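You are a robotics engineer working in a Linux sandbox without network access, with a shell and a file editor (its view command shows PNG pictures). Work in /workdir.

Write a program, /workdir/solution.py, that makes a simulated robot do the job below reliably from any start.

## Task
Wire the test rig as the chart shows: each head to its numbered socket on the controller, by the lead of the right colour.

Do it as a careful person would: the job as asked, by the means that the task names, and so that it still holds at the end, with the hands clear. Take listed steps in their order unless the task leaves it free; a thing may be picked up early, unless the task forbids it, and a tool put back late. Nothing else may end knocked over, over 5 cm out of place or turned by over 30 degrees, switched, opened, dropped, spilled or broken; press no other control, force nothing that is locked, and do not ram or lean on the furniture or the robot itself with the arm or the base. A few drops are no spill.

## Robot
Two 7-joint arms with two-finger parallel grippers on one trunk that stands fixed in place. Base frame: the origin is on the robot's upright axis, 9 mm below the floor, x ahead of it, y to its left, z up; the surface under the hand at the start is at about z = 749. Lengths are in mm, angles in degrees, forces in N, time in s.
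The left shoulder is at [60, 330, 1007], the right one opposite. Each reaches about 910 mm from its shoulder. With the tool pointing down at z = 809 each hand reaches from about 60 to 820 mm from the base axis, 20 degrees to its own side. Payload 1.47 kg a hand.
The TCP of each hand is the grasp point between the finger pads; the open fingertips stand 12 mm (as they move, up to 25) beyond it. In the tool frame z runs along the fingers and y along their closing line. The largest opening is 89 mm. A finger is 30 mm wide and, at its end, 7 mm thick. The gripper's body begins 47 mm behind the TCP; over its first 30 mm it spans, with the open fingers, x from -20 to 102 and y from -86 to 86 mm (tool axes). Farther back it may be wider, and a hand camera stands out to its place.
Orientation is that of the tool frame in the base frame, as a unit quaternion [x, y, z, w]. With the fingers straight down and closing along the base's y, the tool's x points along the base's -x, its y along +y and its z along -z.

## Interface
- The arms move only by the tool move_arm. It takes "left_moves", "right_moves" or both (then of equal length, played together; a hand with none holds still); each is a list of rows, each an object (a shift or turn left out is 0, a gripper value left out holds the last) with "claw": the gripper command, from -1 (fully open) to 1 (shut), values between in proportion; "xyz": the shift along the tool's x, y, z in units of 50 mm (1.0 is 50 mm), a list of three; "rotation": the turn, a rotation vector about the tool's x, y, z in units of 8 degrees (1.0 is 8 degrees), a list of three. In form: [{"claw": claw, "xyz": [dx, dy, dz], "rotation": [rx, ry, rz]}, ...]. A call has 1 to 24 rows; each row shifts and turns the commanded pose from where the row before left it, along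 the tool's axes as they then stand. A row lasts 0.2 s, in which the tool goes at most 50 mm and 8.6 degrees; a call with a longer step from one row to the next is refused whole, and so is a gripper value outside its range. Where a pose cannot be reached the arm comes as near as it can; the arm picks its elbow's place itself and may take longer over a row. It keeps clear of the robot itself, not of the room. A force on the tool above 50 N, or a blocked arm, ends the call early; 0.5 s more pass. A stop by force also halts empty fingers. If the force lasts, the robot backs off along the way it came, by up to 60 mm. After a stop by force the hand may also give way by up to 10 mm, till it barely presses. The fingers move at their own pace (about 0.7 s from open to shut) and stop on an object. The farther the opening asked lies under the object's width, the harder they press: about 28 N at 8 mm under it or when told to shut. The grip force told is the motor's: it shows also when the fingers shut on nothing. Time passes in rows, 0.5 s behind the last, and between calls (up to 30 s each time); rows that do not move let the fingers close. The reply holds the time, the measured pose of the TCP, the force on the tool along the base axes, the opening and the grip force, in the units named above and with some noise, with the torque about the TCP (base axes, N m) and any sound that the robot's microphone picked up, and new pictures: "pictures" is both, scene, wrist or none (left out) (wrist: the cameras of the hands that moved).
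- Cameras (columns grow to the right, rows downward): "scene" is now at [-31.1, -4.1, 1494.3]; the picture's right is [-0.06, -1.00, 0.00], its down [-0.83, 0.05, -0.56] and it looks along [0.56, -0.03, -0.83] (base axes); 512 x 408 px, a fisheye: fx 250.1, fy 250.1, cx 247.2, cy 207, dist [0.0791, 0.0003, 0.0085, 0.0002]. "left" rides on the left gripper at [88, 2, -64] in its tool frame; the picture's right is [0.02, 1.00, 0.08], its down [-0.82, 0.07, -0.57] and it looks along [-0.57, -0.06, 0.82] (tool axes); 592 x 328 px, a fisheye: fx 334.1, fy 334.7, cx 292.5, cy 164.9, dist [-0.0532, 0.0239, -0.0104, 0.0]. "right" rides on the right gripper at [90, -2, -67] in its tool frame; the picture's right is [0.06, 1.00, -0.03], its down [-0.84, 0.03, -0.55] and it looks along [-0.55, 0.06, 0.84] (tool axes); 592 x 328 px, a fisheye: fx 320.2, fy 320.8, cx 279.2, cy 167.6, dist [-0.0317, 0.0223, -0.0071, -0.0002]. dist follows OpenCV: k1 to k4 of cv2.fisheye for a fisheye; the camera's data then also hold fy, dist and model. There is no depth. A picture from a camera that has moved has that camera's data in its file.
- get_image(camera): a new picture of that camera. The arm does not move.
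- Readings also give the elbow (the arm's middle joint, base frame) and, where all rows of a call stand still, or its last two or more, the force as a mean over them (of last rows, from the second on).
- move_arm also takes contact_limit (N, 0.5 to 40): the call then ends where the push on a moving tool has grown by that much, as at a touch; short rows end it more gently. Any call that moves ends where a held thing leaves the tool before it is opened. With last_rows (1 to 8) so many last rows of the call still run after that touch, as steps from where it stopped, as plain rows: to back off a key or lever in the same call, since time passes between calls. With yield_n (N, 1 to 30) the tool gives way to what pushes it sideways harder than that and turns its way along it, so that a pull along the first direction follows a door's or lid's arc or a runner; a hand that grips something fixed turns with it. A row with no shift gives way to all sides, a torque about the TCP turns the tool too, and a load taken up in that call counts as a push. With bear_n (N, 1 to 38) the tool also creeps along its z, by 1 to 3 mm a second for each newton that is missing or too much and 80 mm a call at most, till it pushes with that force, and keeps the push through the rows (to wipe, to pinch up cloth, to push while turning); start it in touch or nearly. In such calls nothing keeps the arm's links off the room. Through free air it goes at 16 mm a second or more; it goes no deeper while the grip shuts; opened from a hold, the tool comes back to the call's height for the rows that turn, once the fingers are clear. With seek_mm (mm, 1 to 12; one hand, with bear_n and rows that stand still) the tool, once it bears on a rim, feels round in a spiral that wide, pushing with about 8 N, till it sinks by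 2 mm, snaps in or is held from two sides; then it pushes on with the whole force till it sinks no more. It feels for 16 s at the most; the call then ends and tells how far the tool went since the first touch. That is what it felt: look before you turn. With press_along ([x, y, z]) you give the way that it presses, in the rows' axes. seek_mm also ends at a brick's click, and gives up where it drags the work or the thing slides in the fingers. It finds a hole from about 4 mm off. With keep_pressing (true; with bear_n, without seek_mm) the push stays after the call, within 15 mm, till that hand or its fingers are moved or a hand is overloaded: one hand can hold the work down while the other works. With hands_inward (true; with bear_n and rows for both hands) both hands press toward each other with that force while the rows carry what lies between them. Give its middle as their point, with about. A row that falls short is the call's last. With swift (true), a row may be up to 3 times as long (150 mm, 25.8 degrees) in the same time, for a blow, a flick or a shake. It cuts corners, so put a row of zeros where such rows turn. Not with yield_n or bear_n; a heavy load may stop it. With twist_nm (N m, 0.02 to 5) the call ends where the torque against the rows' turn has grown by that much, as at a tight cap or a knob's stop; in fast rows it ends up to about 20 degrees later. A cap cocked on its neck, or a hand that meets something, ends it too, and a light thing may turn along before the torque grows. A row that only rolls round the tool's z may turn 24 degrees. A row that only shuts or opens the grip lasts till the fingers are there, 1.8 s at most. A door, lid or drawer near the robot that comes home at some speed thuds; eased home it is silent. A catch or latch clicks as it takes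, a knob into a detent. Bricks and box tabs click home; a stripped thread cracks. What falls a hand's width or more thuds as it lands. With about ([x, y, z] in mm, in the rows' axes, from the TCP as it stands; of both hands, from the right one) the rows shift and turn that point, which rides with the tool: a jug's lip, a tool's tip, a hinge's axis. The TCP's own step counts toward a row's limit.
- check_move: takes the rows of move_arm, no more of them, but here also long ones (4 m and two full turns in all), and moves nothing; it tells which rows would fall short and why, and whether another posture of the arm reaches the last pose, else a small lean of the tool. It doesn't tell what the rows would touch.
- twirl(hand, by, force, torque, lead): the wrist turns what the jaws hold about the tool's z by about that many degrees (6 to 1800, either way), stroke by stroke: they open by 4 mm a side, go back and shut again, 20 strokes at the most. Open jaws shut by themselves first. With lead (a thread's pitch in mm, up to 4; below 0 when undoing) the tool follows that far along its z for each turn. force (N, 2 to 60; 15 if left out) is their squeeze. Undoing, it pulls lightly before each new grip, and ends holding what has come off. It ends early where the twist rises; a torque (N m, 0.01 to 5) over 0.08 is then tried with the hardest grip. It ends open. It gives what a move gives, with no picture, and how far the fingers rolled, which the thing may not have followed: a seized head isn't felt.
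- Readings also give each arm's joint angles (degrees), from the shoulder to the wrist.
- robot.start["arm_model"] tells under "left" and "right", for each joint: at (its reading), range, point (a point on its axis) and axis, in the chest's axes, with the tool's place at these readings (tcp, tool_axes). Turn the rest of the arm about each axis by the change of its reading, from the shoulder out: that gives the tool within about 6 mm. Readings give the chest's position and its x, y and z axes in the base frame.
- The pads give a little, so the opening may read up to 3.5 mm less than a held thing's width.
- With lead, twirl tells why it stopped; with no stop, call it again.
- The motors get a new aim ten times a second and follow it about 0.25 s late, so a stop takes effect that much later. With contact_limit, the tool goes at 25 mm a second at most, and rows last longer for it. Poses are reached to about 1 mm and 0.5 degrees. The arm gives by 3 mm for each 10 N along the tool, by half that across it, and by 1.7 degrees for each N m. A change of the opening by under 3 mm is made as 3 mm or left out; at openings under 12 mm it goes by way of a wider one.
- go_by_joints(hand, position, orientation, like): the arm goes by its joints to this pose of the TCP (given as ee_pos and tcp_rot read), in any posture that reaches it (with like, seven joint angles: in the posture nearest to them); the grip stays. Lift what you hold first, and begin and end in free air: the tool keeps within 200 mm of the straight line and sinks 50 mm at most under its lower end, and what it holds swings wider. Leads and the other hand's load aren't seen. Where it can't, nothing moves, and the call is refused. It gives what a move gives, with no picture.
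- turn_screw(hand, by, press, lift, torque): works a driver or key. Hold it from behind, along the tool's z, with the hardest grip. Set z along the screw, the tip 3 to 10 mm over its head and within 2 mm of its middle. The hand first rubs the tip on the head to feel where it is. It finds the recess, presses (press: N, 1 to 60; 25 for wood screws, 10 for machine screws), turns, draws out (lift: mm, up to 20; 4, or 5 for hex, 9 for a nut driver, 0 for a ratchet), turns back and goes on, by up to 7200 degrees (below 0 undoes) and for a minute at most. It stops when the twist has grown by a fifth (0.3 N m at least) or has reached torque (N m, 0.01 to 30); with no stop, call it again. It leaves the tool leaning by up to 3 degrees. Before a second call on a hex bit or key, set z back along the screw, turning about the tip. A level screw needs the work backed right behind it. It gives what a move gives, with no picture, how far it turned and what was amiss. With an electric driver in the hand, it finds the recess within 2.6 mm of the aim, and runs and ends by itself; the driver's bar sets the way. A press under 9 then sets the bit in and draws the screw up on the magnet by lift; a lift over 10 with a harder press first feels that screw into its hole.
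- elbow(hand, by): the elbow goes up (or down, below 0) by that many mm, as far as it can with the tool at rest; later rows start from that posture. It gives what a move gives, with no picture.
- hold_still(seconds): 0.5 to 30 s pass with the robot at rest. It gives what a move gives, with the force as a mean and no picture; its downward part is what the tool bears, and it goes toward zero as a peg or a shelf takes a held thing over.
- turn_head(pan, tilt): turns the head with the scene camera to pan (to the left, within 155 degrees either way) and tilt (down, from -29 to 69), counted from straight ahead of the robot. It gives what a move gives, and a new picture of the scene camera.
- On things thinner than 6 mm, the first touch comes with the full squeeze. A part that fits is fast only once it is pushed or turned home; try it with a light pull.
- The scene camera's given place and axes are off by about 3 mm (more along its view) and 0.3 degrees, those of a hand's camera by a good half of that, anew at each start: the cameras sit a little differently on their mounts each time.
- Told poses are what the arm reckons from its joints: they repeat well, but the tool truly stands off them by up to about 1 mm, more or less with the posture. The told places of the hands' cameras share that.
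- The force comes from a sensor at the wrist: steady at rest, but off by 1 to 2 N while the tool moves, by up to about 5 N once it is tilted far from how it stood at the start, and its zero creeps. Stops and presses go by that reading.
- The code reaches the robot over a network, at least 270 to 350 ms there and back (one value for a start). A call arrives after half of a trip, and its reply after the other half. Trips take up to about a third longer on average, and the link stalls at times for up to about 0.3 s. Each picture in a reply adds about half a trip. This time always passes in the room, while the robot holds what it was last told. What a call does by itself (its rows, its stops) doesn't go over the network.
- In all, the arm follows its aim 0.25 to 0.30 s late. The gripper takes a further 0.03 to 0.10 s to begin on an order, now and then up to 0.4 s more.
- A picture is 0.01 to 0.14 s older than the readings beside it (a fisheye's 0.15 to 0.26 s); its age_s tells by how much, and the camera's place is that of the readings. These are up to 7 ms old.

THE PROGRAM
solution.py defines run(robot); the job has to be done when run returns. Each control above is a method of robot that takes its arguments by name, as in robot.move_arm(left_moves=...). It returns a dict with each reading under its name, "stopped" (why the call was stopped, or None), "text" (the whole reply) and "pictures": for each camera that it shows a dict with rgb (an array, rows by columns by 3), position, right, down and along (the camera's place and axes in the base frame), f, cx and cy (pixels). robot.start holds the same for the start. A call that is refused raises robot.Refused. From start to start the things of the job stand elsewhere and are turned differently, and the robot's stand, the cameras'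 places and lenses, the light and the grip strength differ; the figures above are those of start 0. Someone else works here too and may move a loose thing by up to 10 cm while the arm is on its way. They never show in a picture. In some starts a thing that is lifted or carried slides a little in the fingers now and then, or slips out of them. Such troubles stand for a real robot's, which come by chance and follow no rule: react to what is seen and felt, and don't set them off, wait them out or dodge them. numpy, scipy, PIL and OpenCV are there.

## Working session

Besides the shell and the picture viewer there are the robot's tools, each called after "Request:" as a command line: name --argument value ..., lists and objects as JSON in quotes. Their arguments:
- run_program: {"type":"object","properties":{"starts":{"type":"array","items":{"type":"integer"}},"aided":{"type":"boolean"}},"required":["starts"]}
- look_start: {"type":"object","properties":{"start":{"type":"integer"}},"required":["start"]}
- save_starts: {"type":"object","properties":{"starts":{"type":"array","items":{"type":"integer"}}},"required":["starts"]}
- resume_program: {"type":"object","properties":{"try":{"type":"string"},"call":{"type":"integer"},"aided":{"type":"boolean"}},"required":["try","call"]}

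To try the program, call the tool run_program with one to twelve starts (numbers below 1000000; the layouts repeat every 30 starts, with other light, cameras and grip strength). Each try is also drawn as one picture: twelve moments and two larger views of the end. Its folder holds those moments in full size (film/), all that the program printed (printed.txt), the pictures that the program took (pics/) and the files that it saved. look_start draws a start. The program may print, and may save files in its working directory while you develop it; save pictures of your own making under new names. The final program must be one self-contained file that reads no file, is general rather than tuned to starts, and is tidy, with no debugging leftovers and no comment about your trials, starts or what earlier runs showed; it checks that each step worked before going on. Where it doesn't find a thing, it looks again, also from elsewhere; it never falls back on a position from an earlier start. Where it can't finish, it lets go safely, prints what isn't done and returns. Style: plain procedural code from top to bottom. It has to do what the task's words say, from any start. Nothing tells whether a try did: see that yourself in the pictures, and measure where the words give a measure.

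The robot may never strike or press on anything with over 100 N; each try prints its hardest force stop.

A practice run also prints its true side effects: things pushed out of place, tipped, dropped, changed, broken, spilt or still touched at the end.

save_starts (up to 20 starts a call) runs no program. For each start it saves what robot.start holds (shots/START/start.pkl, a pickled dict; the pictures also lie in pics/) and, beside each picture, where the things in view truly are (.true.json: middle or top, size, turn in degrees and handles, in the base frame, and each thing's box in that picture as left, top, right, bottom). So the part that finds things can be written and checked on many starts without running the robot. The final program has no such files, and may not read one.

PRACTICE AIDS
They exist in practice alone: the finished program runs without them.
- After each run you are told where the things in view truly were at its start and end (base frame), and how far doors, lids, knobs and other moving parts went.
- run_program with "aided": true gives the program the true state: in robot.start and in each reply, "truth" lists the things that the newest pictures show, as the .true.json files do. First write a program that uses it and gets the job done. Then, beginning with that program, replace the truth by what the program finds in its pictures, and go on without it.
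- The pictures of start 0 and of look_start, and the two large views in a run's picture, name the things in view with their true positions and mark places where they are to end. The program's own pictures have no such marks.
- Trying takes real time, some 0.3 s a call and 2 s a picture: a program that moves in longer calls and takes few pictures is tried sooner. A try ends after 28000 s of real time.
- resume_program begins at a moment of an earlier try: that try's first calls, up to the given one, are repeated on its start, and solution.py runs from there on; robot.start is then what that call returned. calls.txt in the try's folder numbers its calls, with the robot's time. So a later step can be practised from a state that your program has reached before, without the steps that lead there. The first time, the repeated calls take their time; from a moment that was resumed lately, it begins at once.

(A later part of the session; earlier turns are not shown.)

Request:
run_program --starts '[122,123,124,127,128,129,131,132,135,136,138,140]'

```text
start 122: the program ran to its end; ended at 1256 s after 483 calls; force stops 0; side effects: none; picture: runs/029_start122/film.png
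truly, at the start (base frame, mm): blue lead middle [337.0, -36.0, 748.0]; blue plug middle [407.0, 261.0, 751.0], turned -11.0 degrees; blue plug middle [301.0, -335.0, 751.0], turned 152.0 degrees; red lead middle [294.0, 10.0, 747.0]; red plug middle [226.0, 319.0, 751.0], turned 22.0 degrees; red plug middle [279.0, -294.0, 751.0], turned -46.0 degrees; green lead middle [482.0, -42.0, 748.0]; green plug middle [447.0, 268.0, 751.0], turned -139.0 degrees; green plug middle [513.0, -347.0, 751.0], turned -38.0 degrees; yellow lead middle [377.0, -14.0, 748.0]; yellow plug middle [333.0, 281.0, 751.0], turned -13.0 degrees; yellow plug middle [478.0, -303.0, 751.0], turned -137.0 degrees; white lead middle [391.0, 25.0, 749.0]; white plug middle [370.0, 354.0, 751.0], turned -177.0 degrees; white plug middle [400.0, -304.0, 751.0], turned 3.0 degrees
truly, at the end (base frame, mm): blue lead middle [393.0, 136.0, 773.0]; blue plug middle [498.0, 375.0, 839.0], turned 80.0 degrees; blue plug middle [515.0, -73.0, 805.0], turned -99.0 degrees; red lead middle [403.0, 69.0, 786.0]; red plug middle [500.0, 314.0, 839.0], turned 68.0 degrees; red plug middle [519.0, -181.0, 805.0], turned -98.0 degrees; green lead middle [407.0, 47.0, 773.0]; green plug middle [502.0, 252.0, 839.0], turned 87.0 degrees; green plug middle [513.0, -18.0, 805.0], turned 110.0 degrees; yellow lead middle [409.0, -40.0, 774.0]; yellow plug middle [505.0, 191.0, 839.0], turned -73.0 degrees; yellow plug middle [521.0, -237.0, 805.0], turned -117.0 degrees; white lead middle [366.0, 21.0, 772.0]; white plug middle [507.0, 129.0, 839.0], turned -67.0 degrees; white plug middle [517.0, -127.0, 805.0], turned -96.0 degrees; cold cap middle [390.0, 685.0, 751.0], turned -142.0 degrees

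start 123: the program ran to its end; ended at 1820 s after 650 calls; force stops 0; side effects: none; picture: runs/029_start123/film.png
truly, at the start (base frame, mm): blue lead middle [629.0, -32.0, 742.0]; blue plug middle [600.0, 270.0, 746.0], turned -109.0 degrees; blue plug middle [703.0, -311.0, 745.0], turned 60.0 degrees; red lead middle [422.0, 123.0, 741.0]; red plug middle [398.0, 433.0, 745.0], turned -161.0 degrees; red plug middle [458.0, -194.0, 745.0], turned -172.0 degrees; green lead middle [586.0, 15.0, 742.0]; green plug middle [586.0, 320.0, 745.0], turned 153.0 degrees; green plug middle [630.0, -298.0, 745.0], turned 18.0 degrees; yellow lead middle [525.0, 193.0, 744.0]; yellow plug middle [560.0, 494.0, 745.0], turned -60.0 degrees; yellow plug middle [488.0, -122.0, 745.0], turned -178.0 degrees; white lead middle [579.0, 45.0, 743.0]; white plug middle [507.0, 341.0, 745.0], turned -179.0 degrees; white plug middle [579.0, -260.0, 745.0], turned 7.0 degrees
truly, at the end (base frame, mm): blue lead middle [505.0, 171.0, 767.0]; blue plug middle [598.0, 402.0, 833.0], turned 93.0 degrees; blue plug middle [639.0, -44.0, 799.0], turned -99.0 degrees; red lead middle [520.0, 87.0, 774.0]; red plug middle [603.0, 341.0, 832.0], turned 82.0 degrees; red plug middle [649.0, -152.0, 798.0], turned -99.0 degrees; green lead middle [511.0, 101.0, 769.0]; green plug middle [608.0, 280.0, 832.0], turned 85.0 degrees; green plug middle [634.0, 10.0, 798.0], turned 125.0 degrees; yellow lead middle [529.0, -22.0, 765.0]; yellow plug middle [614.0, 219.0, 832.0], turned -73.0 degrees; yellow plug middle [654.0, -207.0, 798.0], turned -87.0 degrees; white lead middle [497.0, 9.0, 763.0]; white plug middle [620.0, 158.0, 833.0], turned 81.0 degrees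; white plug middle [644.0, -98.0, 799.0], turned -97.0 degrees; cold cap middle [488.0, 712.0, 745.0], turned -84.0 degrees

start 124: the program ran to its end; ended at 1597 s after 610 calls; force stops 0; side effects: none; picture: runs/029_start124/film.png
truly, at the start (base frame, mm): blue lead middle [399.0, -27.0, 742.0]; blue plug middle [410.0, 276.0, 745.0], turned -159.0 degrees; blue plug middle [440.0, -330.0, 745.0], turned -30.0 degrees; red lead middle [258.0, 8.0, 742.0]; red plug middle [254.0, 304.0, 745.0], turned -1.0 degrees; red plug middle [258.0, -303.0, 745.0], turned -160.0 degrees; green lead middle [481.0, 74.0, 742.0]; green plug middle [529.0, 357.0, 745.0], turned -168.0 degrees; green plug middle [470.0, -218.0, 746.0], turned -50.0 degrees; yellow lead middle [301.0, 1.0, 742.0]; yellow plug middle [344.0, 297.0, 746.0], turned -18.0 degrees; yellow plug middle [302.0, -319.0, 745.0], turned -172.0 degrees; white lead middle [354.0, 4.0, 742.0]; white plug middle [387.0, 331.0, 745.0], turned 174.0 degrees; white plug middle [322.0, -323.0, 745.0], turned -6.0 degrees
truly, at the end (base frame, mm): blue lead middle [404.0, 105.0, 765.0]; blue plug middle [531.0, 334.0, 828.0], turned 68.0 degrees; blue plug middle [499.0, -109.0, 796.0], turned 100.0 degrees; red lead middle [402.0, 42.0, 773.0]; red plug middle [527.0, 276.0, 828.0], turned -73.0 degrees; red plug middle [492.0, -212.0, 796.0], turned -95.0 degrees; green lead middle [394.0, 31.0, 769.0]; green plug middle [523.0, 218.0, 828.0], turned 83.0 degrees; green plug middle [503.0, -58.0, 796.0], turned 102.0 degrees; yellow lead middle [381.0, -52.0, 769.0]; yellow plug middle [519.0, 160.0, 828.0], turned -86.0 degrees; yellow plug middle [488.0, -264.0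, 796.0], turned -99.0 degrees; white lead middle [385.0, -84.0, 765.0]; white plug middle [515.0, 102.0, 828.0], turned 76.0 degrees; white plug middle [496.0, -161.0, 796.0], turned -107.0 degrees; thumb nut middle [424.0, 659.0, 745.0], turned -93.0 degrees

start 127: the program ran to its end; ended at 1314 s after 485 calls; force stops 1, the hardest at 50 N; side effects: none; picture: runs/029_start127/film.png
truly, at the start (base frame, mm): blue lead middle [504.0, 5.0, 735.0]; blue plug middle [444.0, 329.0, 739.0], turned 11.0 degrees; blue plug middle [565.0, -318.0, 739.0], turned 11.0 degrees; red lead middle [415.0, 51.0, 735.0]; red plug middle [352.0, 356.0, 739.0], turned -133.0 degrees; red plug middle [524.0, -250.0, 739.0], turned 29.0 degrees; green lead middle [504.0, 117.0, 735.0]; green plug middle [463.0, 437.0, 739.0], turned -165.0 degrees; green plug middle [557.0, -203.0, 739.0], turned 8.0 degrees; yellow lead middle [369.0, 77.0, 736.0]; yellow plug middle [284.0, 359.0, 739.0], turned 52.0 degrees; yellow plug middle [399.0, -221.0, 739.0], turned 163.0 degrees; white lead middle [529.0, 211.0, 735.0]; white plug middle [483.0, 536.0, 739.0], turned -172.0 degrees; white plug middle [578.0, -115.0, 739.0], turned 8.0 degrees
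truly, at the end (base frame, mm): blue lead middle [496.0, 186.0, 764.0]; blue plug middle [536.0, 448.0, 825.0], turned -68.0 degrees; blue plug middle [586.0, 4.0, 792.0], turned -87.0 degrees; red lead middle [465.0, 130.0, 764.0]; red plug middle [543.0, 388.0, 825.0], turned 67.0 degrees; red plug middle [598.0, -102.0, 792.0], turned -95.0 degrees; green lead middle [451.0, 134.0, 765.0]; green plug middle [550.0, 329.0, 825.0], turned -44.0 degrees; green plug middle [580.0, 57.0, 792.0], turned -91.0 degrees; yellow lead middle [452.0, 56.0, 765.0]; yellow plug middle [556.0, 269.0, 825.0], turned 81.0 degrees; yellow plug middle [604.0, -155.0, 792.0], turned -97.0 degrees; white lead middle [450.0, 76.0, 762.0]; white plug middle [563.0, 209.0, 825.0], turned 86.0 degrees; white plug middle [592.0, -49.0, 792.0], turned -83.0 degrees; thumb nut middle [370.0, 744.0, 739.0], turned -82.0 degrees

start 128: the program ran to its end; ended at 2966 s after 1099 calls; force stops 0; side effects: none; picture: runs/029_start128/film.png
truly, at the start (base frame, mm): blue lead middle [548.0, -41.0, 738.0]; blue plug middle [478.0, 254.0, 740.0], turned -13.0 degrees; blue plug middle [603.0, -354.0, 739.0], turned -22.0 degrees; red lead middle [390.0, 17.0, 736.0]; red plug middle [398.0, 326.0, 739.0], turned -36.0 degrees; red plug middle [409.0, -302.0, 740.0], turned 4.0 degrees; green lead middle [528.0, 128.0, 738.0]; green plug middle [522.0, 457.0, 739.0], turned 0.0 degrees; green plug middle [582.0, -193.0, 740.0], turned -144.0 degrees; yellow lead middle [369.0, 24.0, 736.0]; yellow plug middle [459.0, 310.0, 739.0], turned 158.0 degrees; yellow plug middle [370.0, -277.0, 739.0], turned -149.0 degrees; white lead middle [532.0, 56.0, 737.0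]; white plug middle [559.0, 347.0, 739.0], turned -140.0 degrees; white plug middle [478.0, -240.0, 740.0], turned -78.0 degrees
truly, at the end (base frame, mm): blue lead middle [525.0, 189.0, 788.0]; blue plug middle [589.0, -37.0, 790.0], turned 87.0 degrees; blue plug middle [615.0, 406.0, 822.0], turned -94.0 degrees; red lead middle [492.0, 106.0, 760.0]; red plug middle [612.0, 349.0, 822.0], turned 9.0 degrees; red plug middle [583.0, -139.0, 790.0], turned -112.0 degrees; green lead middle [509.0, 103.0, 773.0]; green plug middle [608.0, 291.0, 822.0], turned 86.0 degrees; green plug middle [592.0, 15.0, 790.0], turned -89.0 degrees; yellow lead middle [473.0, 41.0, 758.0]; yellow plug middle [605.0, 234.0, 822.0], turned 70.0 degrees; yellow plug middle [580.0, -190.0, 790.0], turned 150.0 degrees; white lead middle [487.0, 98.0, 759.0]; white plug middle [602.0, 176.0, 822.0], turned 82.0 degrees; white plug middle [586.0, -88.0, 790.0], turned -102.0 degrees; thumb nut middle [450.0, 732.0, 740.0], turned -65.0 degrees

start 129: the program ran to its end; ended at 1830 s after 675 calls; force stops 0; side effects: none; picture: runs/029_start129/film.png
truly, at the start (base frame, mm): blue lead middle [497.0, -73.0, 736.0]; blue plug middle [559.0, 242.0, 740.0], turned -7.0 degrees; blue plug middle [434.0, -384.0, 740.0], turned 164.0 degrees; red lead middle [406.0, 6.0, 736.0]; red plug middle [427.0, 307.0, 740.0], turned -45.0 degrees; red plug middle [342.0, -279.0, 740.0], turned -58.0 degrees; green lead middle [580.0, -170.0, 737.0]; green plug middle [577.0, 136.0, 740.0], turned -20.0 degrees; green plug middle [594.0, -478.0, 740.0], turned -147.0 degrees; yellow lead middle [524.0, 24.0, 737.0]; yellow plug middle [493.0, 339.0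, 740.0], turned -157.0 degrees; yellow plug middle [527.0, -277.0, 740.0], turned -171.0 degrees; white lead middle [554.0, -88.0, 737.0]; white plug middle [527.0, 239.0, 740.0], turned -170.0 degrees; white plug middle [582.0, -416.0, 740.0], turned 6.0 degrees
truly, at the end (base frame, mm): blue lead middle [525.0, -5.0, 772.0]; blue plug middle [654.0, 237.0, 821.0], turned 107.0 degrees; blue plug middle [607.0, -204.0, 789.0], turned 70.0 degrees; red lead middle [516.0, -47.0, 763.0]; red plug middle [648.0, 180.0, 821.0], turned -84.0 degrees; red plug middle [596.0, -305.0, 790.0], turned -102.0 degrees; green lead middle [513.0, -53.0, 765.0]; green plug middle [642.0, 123.0, 821.0], turned -14.0 degrees; green plug middle [612.0, -153.0, 790.0], turned -97.0 degrees; yellow lead middle [499.0, -117.0, 762.0]; yellow plug middle [636.0, 67.0, 822.0], turned -97.0 degrees; yellow plug middle [590.0, -355.0, 790.0], turned -92.0 degrees; white lead middle [506.0, -134.0, 763.0]; white plug middle [630.0, 9.0, 821.0], turned 65.0 degrees; white plug middle [601.0, -255.0, 790.0], turned -93.0 degrees; thumb nut middle [545.0, 564.0, 739.0], turned -139.0 degrees

start 131: the program ran to its end; ended at 1303 s after 485 calls; force stops 0; side effects: none; picture: runs/029_start131/film.png
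truly, at the start (base frame, mm): blue lead middle [511.0, 80.0, 745.0]; blue plug middle [427.0, 398.0, 749.0], turned 15.0 degrees; blue plug middle [594.0, -238.0, 749.0], turned 15.0 degrees; red lead middle [352.0, 231.0, 746.0]; red plug middle [432.0, 505.0, 750.0], turned -96.0 degrees; red plug middle [336.0, -91.0, 749.0], turned -15.0 degrees; green lead middle [525.0, -9.0, 745.0]; green plug middle [528.0, 276.0, 749.0], turned -144.0 degrees; green plug middle [554.0, -311.0, 749.0], turned -29.0 degrees; yellow lead middle [395.0, 70.0, 748.0]; yellow plug middle [315.0, 360.0, 749.0], turned -139.0 degrees; yellow plug middle [389.0, -226.0, 749.0], turned -38.0 degrees; white lead middle [409.0, 142.0, 745.0]; white plug middle [408.0, 467.0, 749.0], turned 167.0 degrees; white plug middle [444.0, -185.0, 749.0], turned 4.0 degrees
truly, at the end (base frame, mm): blue lead middle [436.0, 200.0, 772.0]; blue plug middle [529.0, 436.0, 834.0], turned -70.0 degrees; blue plug middle [574.0, -8.0, 801.0], turned -89.0 degrees; red lead middle [467.0, 128.0, 771.0]; red plug middle [535.0, 377.0, 834.0], turned -71.0 degrees; red plug middle [585.0, -113.0, 801.0], turned -101.0 degrees; green lead middle [420.0, 130.0, 774.0]; green plug middle [541.0, 317.0, 834.0], turned 96.0 degrees; green plug middle [569.0, 45.0, 801.0], turned 95.0 degrees; yellow lead middle [444.0, 48.0, 769.0]; yellow plug middle [547.0, 258.0, 834.0], turned 93.0 degrees; yellow plug middle [590.0, -166.0, 801.0], turned 123.0 degrees; white lead middle [419.0, 82.0, 770.0]; white plug middle [553.0, 199.0, 834.0], turned 87.0 degrees; white plug middle [579.0, -61.0, 801.0], turned -90.0 degrees; thumb nut middle [306.0, 730.0, 749.0], turned -77.0 degrees

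start 132: the program ran to its end; ended at 1453 s after 554 calls; force stops 0; side effects: none; picture: runs/029_start132/film.png
truly, at the start (base frame, mm): blue lead middle [462.0, -19.0, 736.0]; blue plug middle [527.0, 276.0, 740.0], turned -159.0 degrees; blue plug middle [343.0, -307.0, 740.0], turned 168.0 degrees; red lead middle [376.0, 122.0, 735.0]; red plug middle [426.0, 395.0, 740.0], turned -28.0 degrees; red plug middle [393.0, -137.0, 740.0], turned -127.0 degrees; green lead middle [582.0, 100.0, 737.0]; green plug middle [590.0, 428.0, 740.0], turned -2.0 degrees; green plug middle [571.0, -228.0, 740.0], turned 178.0 degrees; yellow lead middle [547.0, -18.0, 738.0]; yellow plug middle [613.0, 262.0, 740.0], turned -150.0 degrees; yellow plug middle [509.0, -322.0, 740.0], turned -9.0 degrees; white lead middle [471.0, -13.0, 736.0]; white plug middle [437.0, 305.0, 740.0], turned -155.0 degrees; white plug middle [401.0, -318.0, 740.0], turned -30.0 degrees
truly, at the end (base frame, mm): blue lead middle [541.0, 151.0, 762.0]; blue plug middle [680.0, 366.0, 822.0], turned 72.0 degrees; blue plug middle [628.0, -75.0, 790.0], turned -94.0 degrees; red lead middle [545.0, 79.0, 762.0]; red plug middle [673.0, 309.0, 822.0], turned -82.0 degrees; red plug middle [616.0, -177.0, 790.0], turned -113.0 degrees; green lead middle [519.0, 109.0, 759.0]; green plug middle [667.0, 251.0, 822.0], turned 72.0 degrees; green plug middle [634.0, -24.0, 790.0], turned -113.0 degrees; yellow lead middle [525.0, 15.0, 764.0]; yellow plug middle [660.0, 194.0, 822.0], turned 82.0 degrees; yellow plug middle [610.0, -229.0, 790.0], turned 80.0 degrees; white lead middle [500.0, -8.0, 761.0]; white plug middle [652.0, 136.0, 822.0], turned 70.0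 degrees; white plug middle [622.0, -127.0, 790.0], turned -111.0 degrees

start 135: the program ran to its end; ended at 1402 s after 539 calls; force stops 0; side effects: none; picture: runs/029_start135/film.png
truly, at the start (base frame, mm): blue lead middle [377.0, 78.0, 743.0]; blue plug middle [409.0, 393.0, 745.0], turned 177.0 degrees; blue plug middle [383.0, -209.0, 745.0], turned 18.0 degrees; red lead middle [300.0, 190.0, 741.0]; red plug middle [279.0, 489.0, 745.0], turned -26.0 degrees; red plug middle [298.0, -100.0, 745.0], turned -153.0 degrees; green lead middle [459.0, 127.0, 741.0]; green plug middle [458.0, 407.0, 745.0], turned -140.0 degrees; green plug middle [552.0, -149.0, 745.0], turned 14.0 degrees; yellow lead middle [393.0, 162.0, 743.0]; yellow plug middle [348.0, 459.0, 745.0], turned -129.0 degrees; yellow plug middle [472.0, -149.0, 745.0], turned -170.0 degrees; white lead middle [405.0, 211.0, 742.0]; white plug middle [399.0, 540.0, 745.0], turned 1.0 degrees; white plug middle [408.0, -117.0, 745.0], turned 179.0 degrees
truly, at the end (base frame, mm): blue lead middle [405.0, 268.0, 767.0]; blue plug middle [493.0, 519.0, 831.0], turned 87.0 degrees; blue plug middle [526.0, 73.0, 798.0], turned 112.0 degrees; red lead middle [414.0, 206.0, 770.0]; red plug middle [497.0, 459.0, 831.0], turned -72.0 degrees; red plug middle [534.0, -33.0, 798.0], turned -89.0 degrees; green lead middle [400.0, 247.0, 770.0]; green plug middle [502.0, 399.0, 831.0], turned -85.0 degrees; green plug middle [522.0, 127.0, 797.0], turned 101.0 degrees; yellow lead middle [405.0, 127.0, 764.0]; yellow plug middle [506.0, 339.0, 831.0], turned 70.0 degrees; yellow plug middle [538.0, -86.0, 798.0], turned -88.0 degrees; white lead middle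 [412.0, 98.0, 765.0]; white plug middle [510.0, 279.0, 831.0], turned 96.0 degrees; white plug middle [530.0, 20.0, 798.0], turned -80.0 degrees; thumb nut middle [292.0, 823.0, 744.0], turned -85.0 degrees

start 136: the program ran to its end; ended at 1052 s after 413 calls; force stops 0; side effects: none; picture: runs/029_start136/film.png
truly, at the start (base frame, mm): blue lead middle [606.0, -14.0, 747.0]; blue plug middle [655.0, 305.0, 751.0], turned 169.0 degrees; blue plug middle [610.0, -335.0, 751.0], turned 11.0 degrees; red lead middle [444.0, 10.0, 744.0]; red plug middle [464.0, 306.0, 751.0], turned -12.0 degrees; red plug middle [473.0, -290.0, 751.0], turned 160.0 degrees; green lead middle [675.0, 169.0, 747.0]; green plug middle [703.0, 486.0, 751.0], turned 169.0 degrees; green plug middle [663.0, -145.0, 751.0], turned 12.0 degrees; yellow lead middle [526.0, 1.0, 748.0]; yellow plug middle [497.0, 279.0, 752.0], turned 178.0 degrees; yellow plug middle [579.0, -276.0, 751.0], turned 175.0 degrees; white lead middle [567.0, 163.0, 748.0]; white plug middle [559.0, 475.0, 751.0], turned -170.0 degrees; white plug middle [541.0, -134.0, 751.0], turned 5.0 degrees
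truly, at the end (base frame, mm): blue lead middle [604.0, 192.0, 774.0]; blue plug middle [731.0, 418.0, 838.0], turned 54.0 degrees; blue plug middle [711.0, -30.0, 805.0], turned 93.0 degrees; red lead middle [613.0, 118.0, 779.0]; red plug middle [728.0, 356.0, 838.0], turned -83.0 degrees; red plug middle [706.0, -138.0, 805.0], turned -97.0 degrees; green lead middle [597.0, 155.0, 770.0]; green plug middle [726.0, 296.0, 839.0], turned 82.0 degrees; green plug middle [714.0, 24.0, 805.0], turned -93.0 degrees; yellow lead middle [589.0, 28.0, 776.0]; yellow plug middle [723.0, 235.0, 838.0], turned -22.0 degrees; yellow plug middle [704.0, -192.0, 805.0], turned -107.0 degrees; white lead middle [599.0, 116.0, 772.0]; white plug middle [720.0, 174.0, 839.0], turned 78.0 degrees; white plug middle [709.0, -84.0, 805.0], turned 105.0 degrees; cold cap middle [677.0, 710.0, 752.0], turned -37.0 degrees

start 138: the program ran to its end; ended at 1661 s after 634 calls; force stops 0; side effects: none; picture: runs/029_start138/film.png
truly, at the start (base frame, mm): blue lead middle [475.0, -20.0, 737.0]; blue plug middle [458.0, 278.0, 741.0], turned -153.0 degrees; blue plug middle [459.0, -333.0, 741.0], turned 172.0 degrees; red lead middle [374.0, 5.0, 737.0]; red plug middle [357.0, 335.0, 741.0], turned 3.0 degrees; red plug middle [383.0, -323.0, 741.0], turned -175.0 degrees; green lead middle [462.0, 57.0, 738.0]; green plug middle [419.0, 383.0, 741.0], turned -173.0 degrees; green plug middle [501.0, -269.0, 741.0], turned 5.0 degrees; yellow lead middle [311.0, 29.0, 738.0]; yellow plug middle [303.0, 328.0, 741.0], turned -142.0 degrees; yellow plug middle [303.0, -267.0, 741.0], turned -34.0 degrees; white lead middle [436.0, 185.0, 782.0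]; white plug middle [331.0, 423.0, 741.0], turned -177.0 degrees; white plug middle [594.0, 153.0, 764.0], turned 157.0 degrees
truly, at the end (base frame, mm): blue lead middle [386.0, 140.0, 764.0]; blue plug middle [483.0, 384.0, 826.0], turned -74.0 degrees; blue plug middle [517.0, -61.0, 793.0], turned 132.0 degrees; red lead middle [406.0, 74.0, 778.0]; red plug middle [487.0, 324.0, 826.0], turned -83.0 degrees; red plug middle [525.0, -167.0, 793.0], turned -85.0 degrees; green lead middle [353.0, 115.0, 762.0]; green plug middle [492.0, 265.0, 826.0], turned 87.0 degrees; green plug middle [513.0, -8.0, 793.0], turned -95.0 degrees; yellow lead middle [387.0, -9.0, 761.0]; yellow plug middle [496.0, 205.0, 826.0], turned 81.0 degrees; yellow plug middle [530.0, -221.0, 793.0], turned -100.0 degrees; white lead middle [417.0, -18.0, 768.0]; white plug middle [501.0, 144.0, 826.0], turned 82.0 degrees; white plug middle [521.0, -114.0, 794.0], turned -86.0 degrees; cold cap middle [395.0, 679.0, 741.0], turned -92.0 degrees

start 140: the program ran to its end; ended at 1451 s after 559 calls; force stops 0; side effects: none; picture: runs/029_start140/film.png
truly, at the start (base frame, mm): blue lead middle [563.0, 137.0, 740.0]; blue plug middle [566.0, 439.0, 742.0], turned 6.0 degrees; blue plug middle [549.0, -151.0, 742.0], turned 27.0 degrees; red lead middle [430.0, -11.0, 739.0]; red plug middle [354.0, 274.0, 742.0], turned -14.0 degrees; red plug middle [409.0, -309.0, 742.0], turned 172.0 degrees; green lead middle [558.0, -38.0, 739.0]; green plug middle [520.0, 268.0, 742.0], turned -13.0 degrees; green plug middle [630.0, -313.0, 742.0], turned -110.0 degrees; yellow lead middle [542.0, 2.0, 739.0]; yellow plug middle [577.0, 281.0,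 742.0], turned -159.0 degrees; yellow plug middle [504.0, -298.0, 742.0], turned 32.0 degrees; white lead middle [528.0, 97.0, 741.0]; white plug middle [539.0, 403.0, 742.0], turned -176.0 degrees; white plug middle [345.0, -74.0, 742.0], turned -94.0 degrees
truly, at the end (base frame, mm): blue lead middle [524.0, 130.0, 761.0]; blue plug middle [617.0, 377.0, 824.0], turned -64.0 degrees; blue plug middle [636.0, -66.0, 793.0], turned -91.0 degrees; red lead middle [521.0, 72.0, 768.0]; red plug middle [619.0, 319.0, 824.0], turned -73.0 degrees; red plug middle [640.0, -168.0, 792.0], turned -99.0 degrees; green lead middle [521.0, 65.0, 764.0]; green plug middle [622.0, 262.0, 824.0], turned -72.0 degrees; green plug middle [634.0, -16.0, 792.0], turned -95.0 degrees; yellow lead middle [530.0, 12.0, 762.0]; yellow plug middle [624.0, 205.0, 825.0], turned 94.0 degrees; yellow plug middle [643.0, -219.0, 792.0], turned -84.0 degrees; white lead middle [520.0, -18.0, 761.0]; white plug middle [627.0, 148.0, 825.0], turned -84.0 degrees; white plug middle [638.0, -117.0, 792.0], turned -88.0 degrees; thumb nut middle [487.0, 690.0, 743.0], turned -136.0 degrees
```

```bash
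cd /workdir; md5sum solution.py tmp/final_a.py; ls -d runs/029_*; for d in runs/029_*; do echo "== $d"; cat $d/printed.txt; done; wc -l solution.py
```

```text
f1ce8b3cd04f007dd2f4aed0cdbb33cf  solution.py
f1ce8b3cd04f007dd2f4aed0cdbb33cf  tmp/final_a.py
runs/029_start122
runs/029_start123
runs/029_start124
runs/029_start127
runs/029_start128
runs/029_start129
runs/029_start131
runs/029_start132
runs/029_start135
runs/029_start136
runs/029_start138
runs/029_start140
== runs/029_start122
== runs/029_start123
== runs/029_start124
== runs/029_start127
== runs/029_start128
== runs/029_start129
== runs/029_start131
== runs/029_start132
== runs/029_start135
== runs/029_start136
== runs/029_start138
== runs/029_start140
1358 solution.py
```

```bash
cd /workdir; ls runs/029_start127; grep -n -i -E "force|stop" runs/029_start127/calls.txt | head -20; wc -l runs/029_start127/calls.txt; head -5 runs/029_start127/calls.txt | cut -c1-300
```

```text
calls.txt
film
film.png
pics
printed.txt
solution.py
485 runs/029_start127/calls.txt
1 2.8 s move_arm
2 4.8 s turn_head
3 8.9 s move_arm
4 9.4 s get_image
5 10.1 s get_image
```

View /workdir/runs/029_start127/film.png

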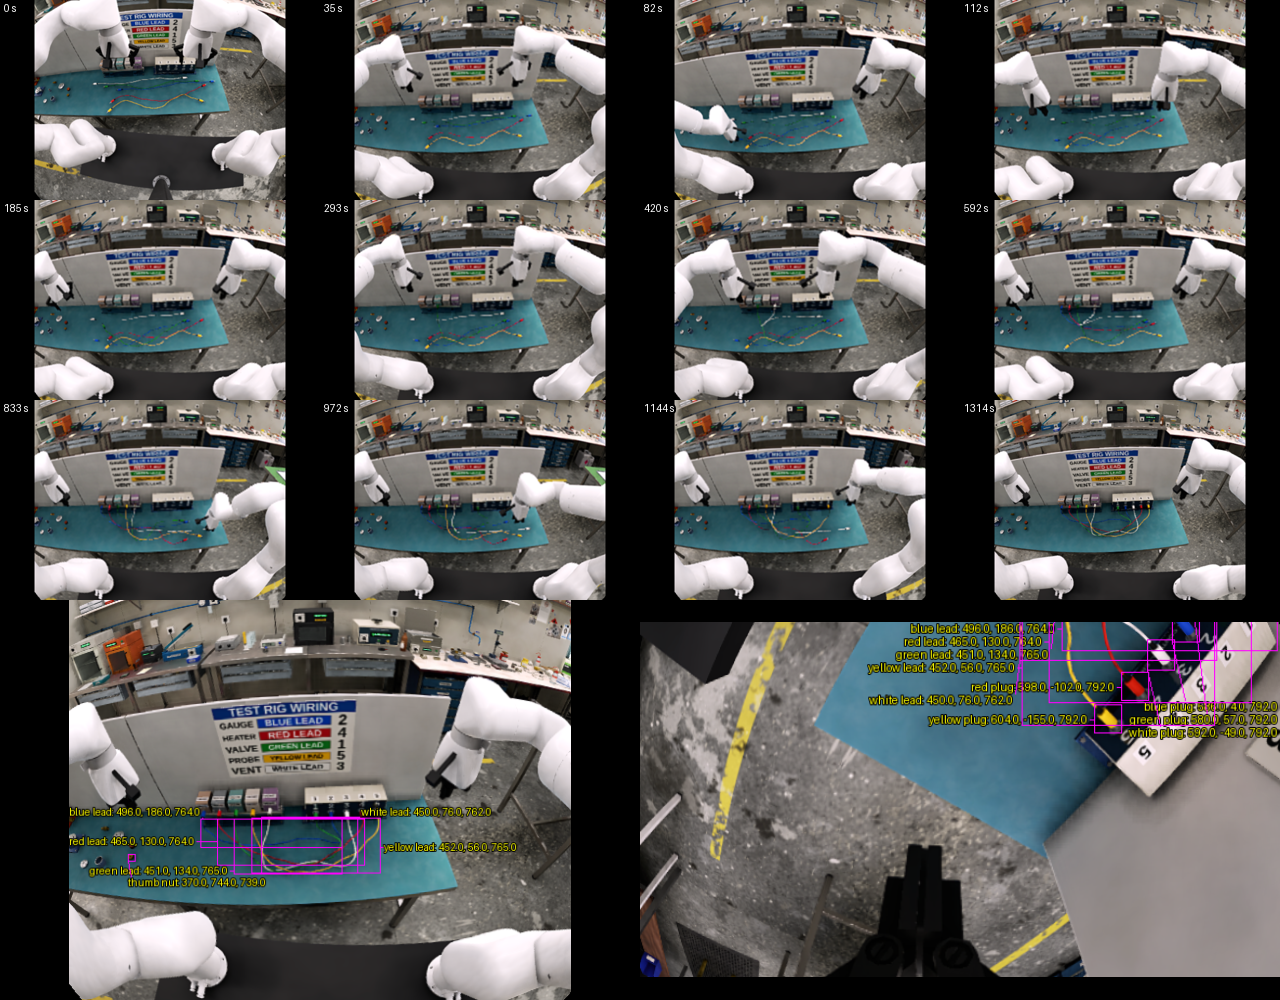

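```bash
cd /workdir; cmp solution.py runs/029_start127/solution.py && echo same; grep -n -E "open\(|pickle|truth|np\.load|imread|imwrite|import " solution.py; echo ---; grep -n -i -E "\b(trial|earlier run|debug|start [0-9]+|TODO)\b" solution.py; echo ---; grep -n "print(" solution.py; echo ---; sed -n 1,40p solution.py; echo ...; tail -130 solution.py
```

```text
same
7:from collections import defaultdict
8:from contextlib import suppress
10:import cv2
11:import numpy as np
12:from scipy import ndimage
13:from scipy.optimize import least_squares, linear_sum_assignment
14:from scipy.sparse.csgraph import dijkstra
15:from scipy.spatial import KDTree, distance_matrix
16:from scipy.spatial.transform import Rotation
---
---
1325:            print("A hand is caught and can't be drawn away.")
1350:        print("Nothing is wired:", "the chart can't be read." if unit_pics else "the sockets can't be found.")
1355:        print("The robot refused a call:", refusal)
1358:        print(f"Not done: the {colour} lead is not plugged into {UNITS[hand]['name']}.")
---
"""Wire the test rig as its chart shows.

The program finds the controller and the heads, reads the chart, and then takes one plug after
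the other from the bench and pushes it home: the left hand serves the heads, the right hand the
controller. Lengths are in mm, angles in degrees, forces in N.
"""
from collections import defaultdict
from contextlib import suppress

import cv2
import numpy as np
from scipy import ndimage
from scipy.optimize import least_squares, linear_sum_assignment
from scipy.sparse.csgraph import dijkstra
from scipy.spatial import KDTree, distance_matrix
from scipy.spatial.transform import Rotation

HANDS = ("left", "right")
SIDE = {"left": 1.0, "right": -1.0}
COLOURS = ("blue", "red", "green", "yellow", "white")
UP = np.array([0.0, 0.0, 1.0])

# An arm: its usual joint angles, the left shoulder, the wrist's way behind the TCP, and how far
# from the shoulder the wrist goes with the elbow still well bent.
USUAL_POSTURE = [20.0, -40.0, -30.0, 130.0, -20.0, 85.0, -160.0]
SHOULDER, WRIST, EASY_REACH = np.array([60.0, 330.0, 1007.0]), 247.0, 695.0

# The head's pan and tilt, and a hand's way back, way across, height and lean, for looking at the units.
HEAD_VIEWS = ((3, 45), (-10, 38), (15, 52))
UNIT_VIEWS = ((85, 0, 142, 25), (55, 75, 117, 25), (55, -75, 117, 25), (15, 0, 145, 12), (105, 0, 95, 25),
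              (110, 90, 160, 25), (110, -90, 160, 25), (65, 20, 125, 25))

# Rough sizes of the unit that each hand serves: socket height over the bench, socket pitch, top
# over the sockets and half its width. "text" is the rise, width and height of what names a socket,
# "column" is where that text stands on the chart and how much larger it is there.
NOMINAL_BENCH = 742.0
UNITS = {
    "left": {"name": "its head", "height": 94.5, "pitch": 60.0, "top": 37.0, "half": 158.0,
             "text": (24.5, 42.0, 11.0), "column": (-146.0, 2.7)},
    "right": {"name": "the controller", "height": 61.5, "pitch": 53.5, "top": 47.0, "half": 141.0,
...
            turn = turn_of(job, hand, piece[3])
            hugging = kind == "cable" and depth > -80 and height < 12 and abs(turn % 180 - 90) < 40
            ways = [("seat", False, 0.0, kind == "plug" and hand == end[0] and -25 < turn < 190),
                    ("shift", False, 0.0, -25 < turn < 190),
                    ("shift", True, 0.3, not 10 < turn < 160),
                    ("sweep", False, 0.7, hugging)]
            for aim, backward, extra, fits in ways:
                step = {"end": end, "hand": hand, "kind": kind, "piece": piece, "length": length,
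                        "reversed": backward, "aim": aim}
                if fits and work_poses(job, step, piece, 6):
                    steps.append((trouble + extra, step))
    return steps


def next_step(job):
    """The most pressing step that is within reach, or None.

    The heads are wired before the controller. A plug is seated only once its cable won't hang over
    work still to be done, so plugs that are awkward or in the way are shifted first.
    """
    ends, plugs, ranked = open_ends(job), job["plugs"], []
    due = [end for end in ends if end[0] == ends[0][0]]
    steps = {end: possible_steps(job, end) for end in ends}
    awkward = {end for end in ends if end not in plugs
               or end in due and not any(step["aim"] == "seat" for _, step in steps[end])}
    for end in ends:
        pressing = end in awkward or any(overhung(job, other, plugs[end][:3]) for other in due if other != end)
        ready = not awkward and not any(overhung(job, end, plug[:3]) for other, plug in plugs.items() if other != end)
        for trouble, step in steps[end]:
            if step["aim"] == "seat":
                wait = 4.0 if end not in due else 3.0 if not ready else 0.2 if pressing else 1.8
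            elif end in awkward:
                wait = 0.0 if end in plugs else -1.0
            elif step["kind"] == "plug":
                wait = 0.4 if pressing else 5.0
            else:
                wait = 0.8 if pressing else 2.7 if end in due and ready else 5.0
            tried = job["tried"][end, step["kind"], step["aim"]]
            repeats = sum(np.linalg.norm(step["piece"][:3] - place) < 30 for place in tried)
            ranked.append((trouble + wait + 0.3 * len(tried) + repeats, step))
    ranked.sort(key=lambda item: item[0])
    for _, step in ranked[:60]:
        if work_pose(job, step, step["piece"]) is not None:
            job["tried"][step["end"], step["kind"], step["aim"]].append(step["piece"][:3])
            return step
    return None


def do_step(job, step):
    """Carry a step out. A plug that doesn't go home is laid down to be taken anew. False if in doubt."""
    end, hand, sure = step["end"], step["hand"], True
    if not move(job, {other_hand(hand): [parked(job, other_hand(hand))]}):
        return False
    held = sweep(job, step) if step["aim"] == "sweep" else take(job, step)
    if held is None:
        let_go(job, hand)
    elif step["aim"] == "seat" and holds_plug(job, hand) and held[2] < FINGERTIP - 2 and plug_in(job, end, held):
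        let_go(job, hand)
        job["seated"].add(end)
        depth = seat_depth(job, lead_picture(job, hand), end)
        sure = np.isfinite(depth)
        job["home depth"][end] = min(depth, 0) if sure else -3.0
    else:
        if holds_something(job, hand):
            shift_lead(job, step)
        let_go(job, hand)
    return sure


def check_sockets(job):
    """Look over both rows, and count as seated just the plugs that show as deep as when they snapped in."""
    job["seated"] = set()
    for index in (1, 3, 0, 4, 2):
        go_to_views(job, {hand: (socket_place(row, index) - 30 * direction(row["heading"]) + 140 * UP,
                                 turned_out(job, hand, 10, 10)) for hand, row in job["rows"].items()}, pictures="wrist")
        pics = {hand: lead_picture(job, hand) for hand in HANDS}
        job["seated"] |= {end for end in open_ends(job)
                          if seat_depth(job, pics[end[0]], end) > job["home depth"][end] - 3}
        if not open_ends(job):
            break


def wire(job):
    """Seat one end after the other, with a new look at the bench each time."""
    idle = 0
    while open_ends(job) and job["surveys"] < MOST_STEPS and idle < 4:
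        if not survey_leads(job):
            step, hands = None, HANDS
        elif 1 in job["unseen"].values():
            continue
        else:
            step = next_step(job)
            hands = [step["hand"]] if step else []
        idle = 0 if step else idle + 1
        sure = step is not None and do_step(job, step)
        if not all([withdraw(job, hand) for hand in hands]):
            print("A hand is caught and can't be drawn away.")
            return
        if not sure or not open_ends(job):
            check_sockets(job)
    move(job, {hand: [parked(job, hand)] for hand in HANDS})


def give_up(job):
    """Set down what a hand holds, and take both hands aside."""
    for hand in HANDS:
        with suppress(job["robot"].Refused):
            if holds_something(job, hand) and job["now"][hand + "_finger_force"] > 5:
                lay_down(job, hand)
                let_go(job, hand)
            withdraw(job, hand)


def run(robot):
    job = {"robot": robot, "now": robot.start, "camera shift": {hand: np.zeros(3) for hand in HANDS},
           "bench colour": {}, "seated": set(), "surveys": 0, "tried": defaultdict(list), "unseen": defaultdict(int),
           "home depth": defaultdict(float)}
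    prepare(job)
    unit_pics = survey_units(job)
    job["sockets"] = unit_pics and find_wiring(job, unit_pics)
    if job["sockets"] is None:
        print("Nothing is wired:", "the chart can't be read." if unit_pics else "the sockets can't be found.")
        return
    try:
        wire(job)
    except robot.Refused as refusal:
        print("The robot refused a call:", refusal)
        give_up(job)
    for hand, colour in open_ends(job):
        print(f"Not done: the {colour} lead is not plugged into {UNITS[hand]['name']}.")
```

View /workdir/runs/029_start128/film.png

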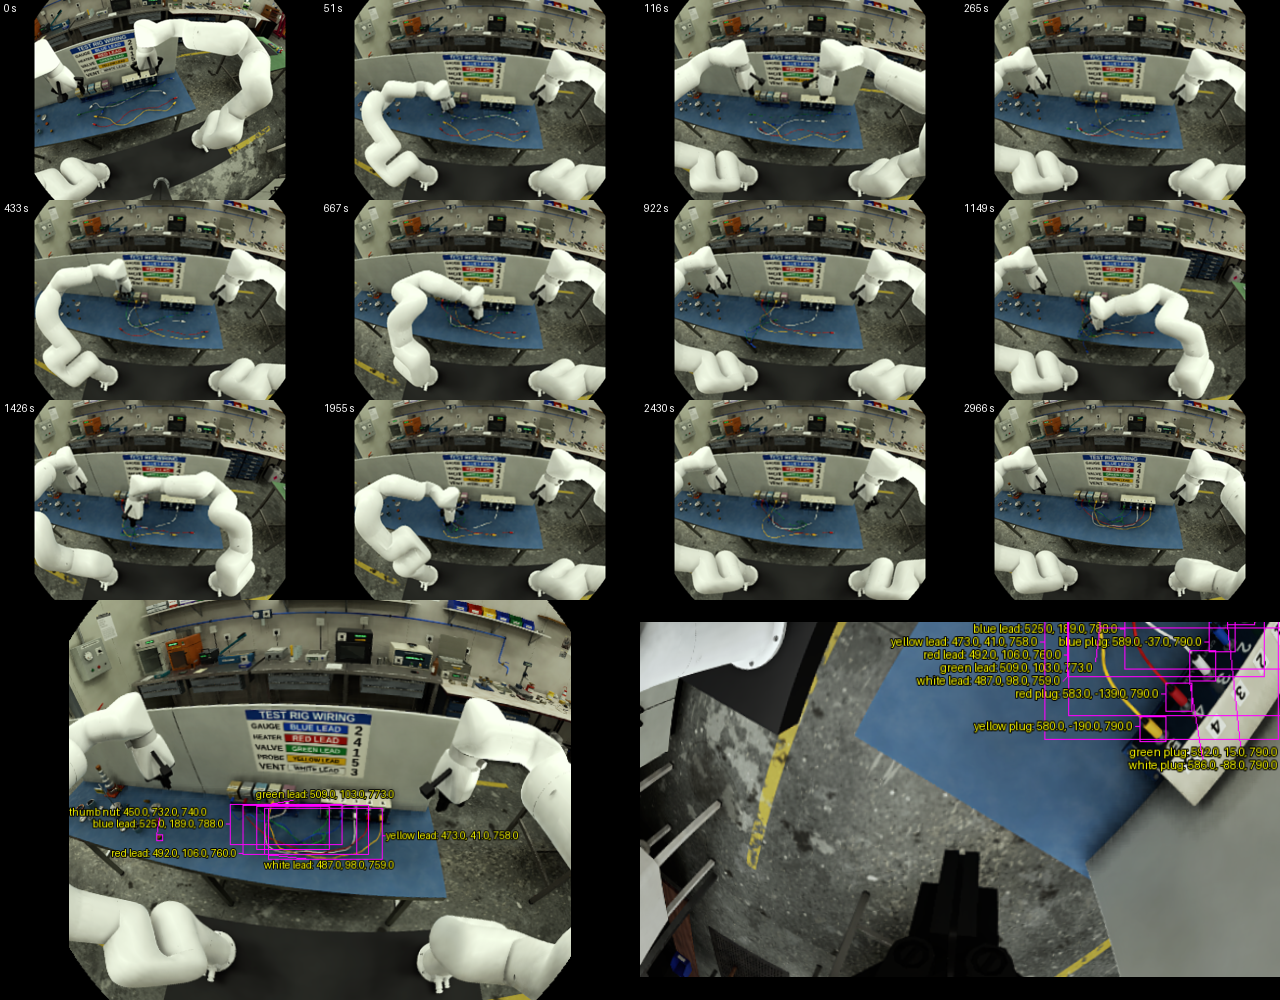

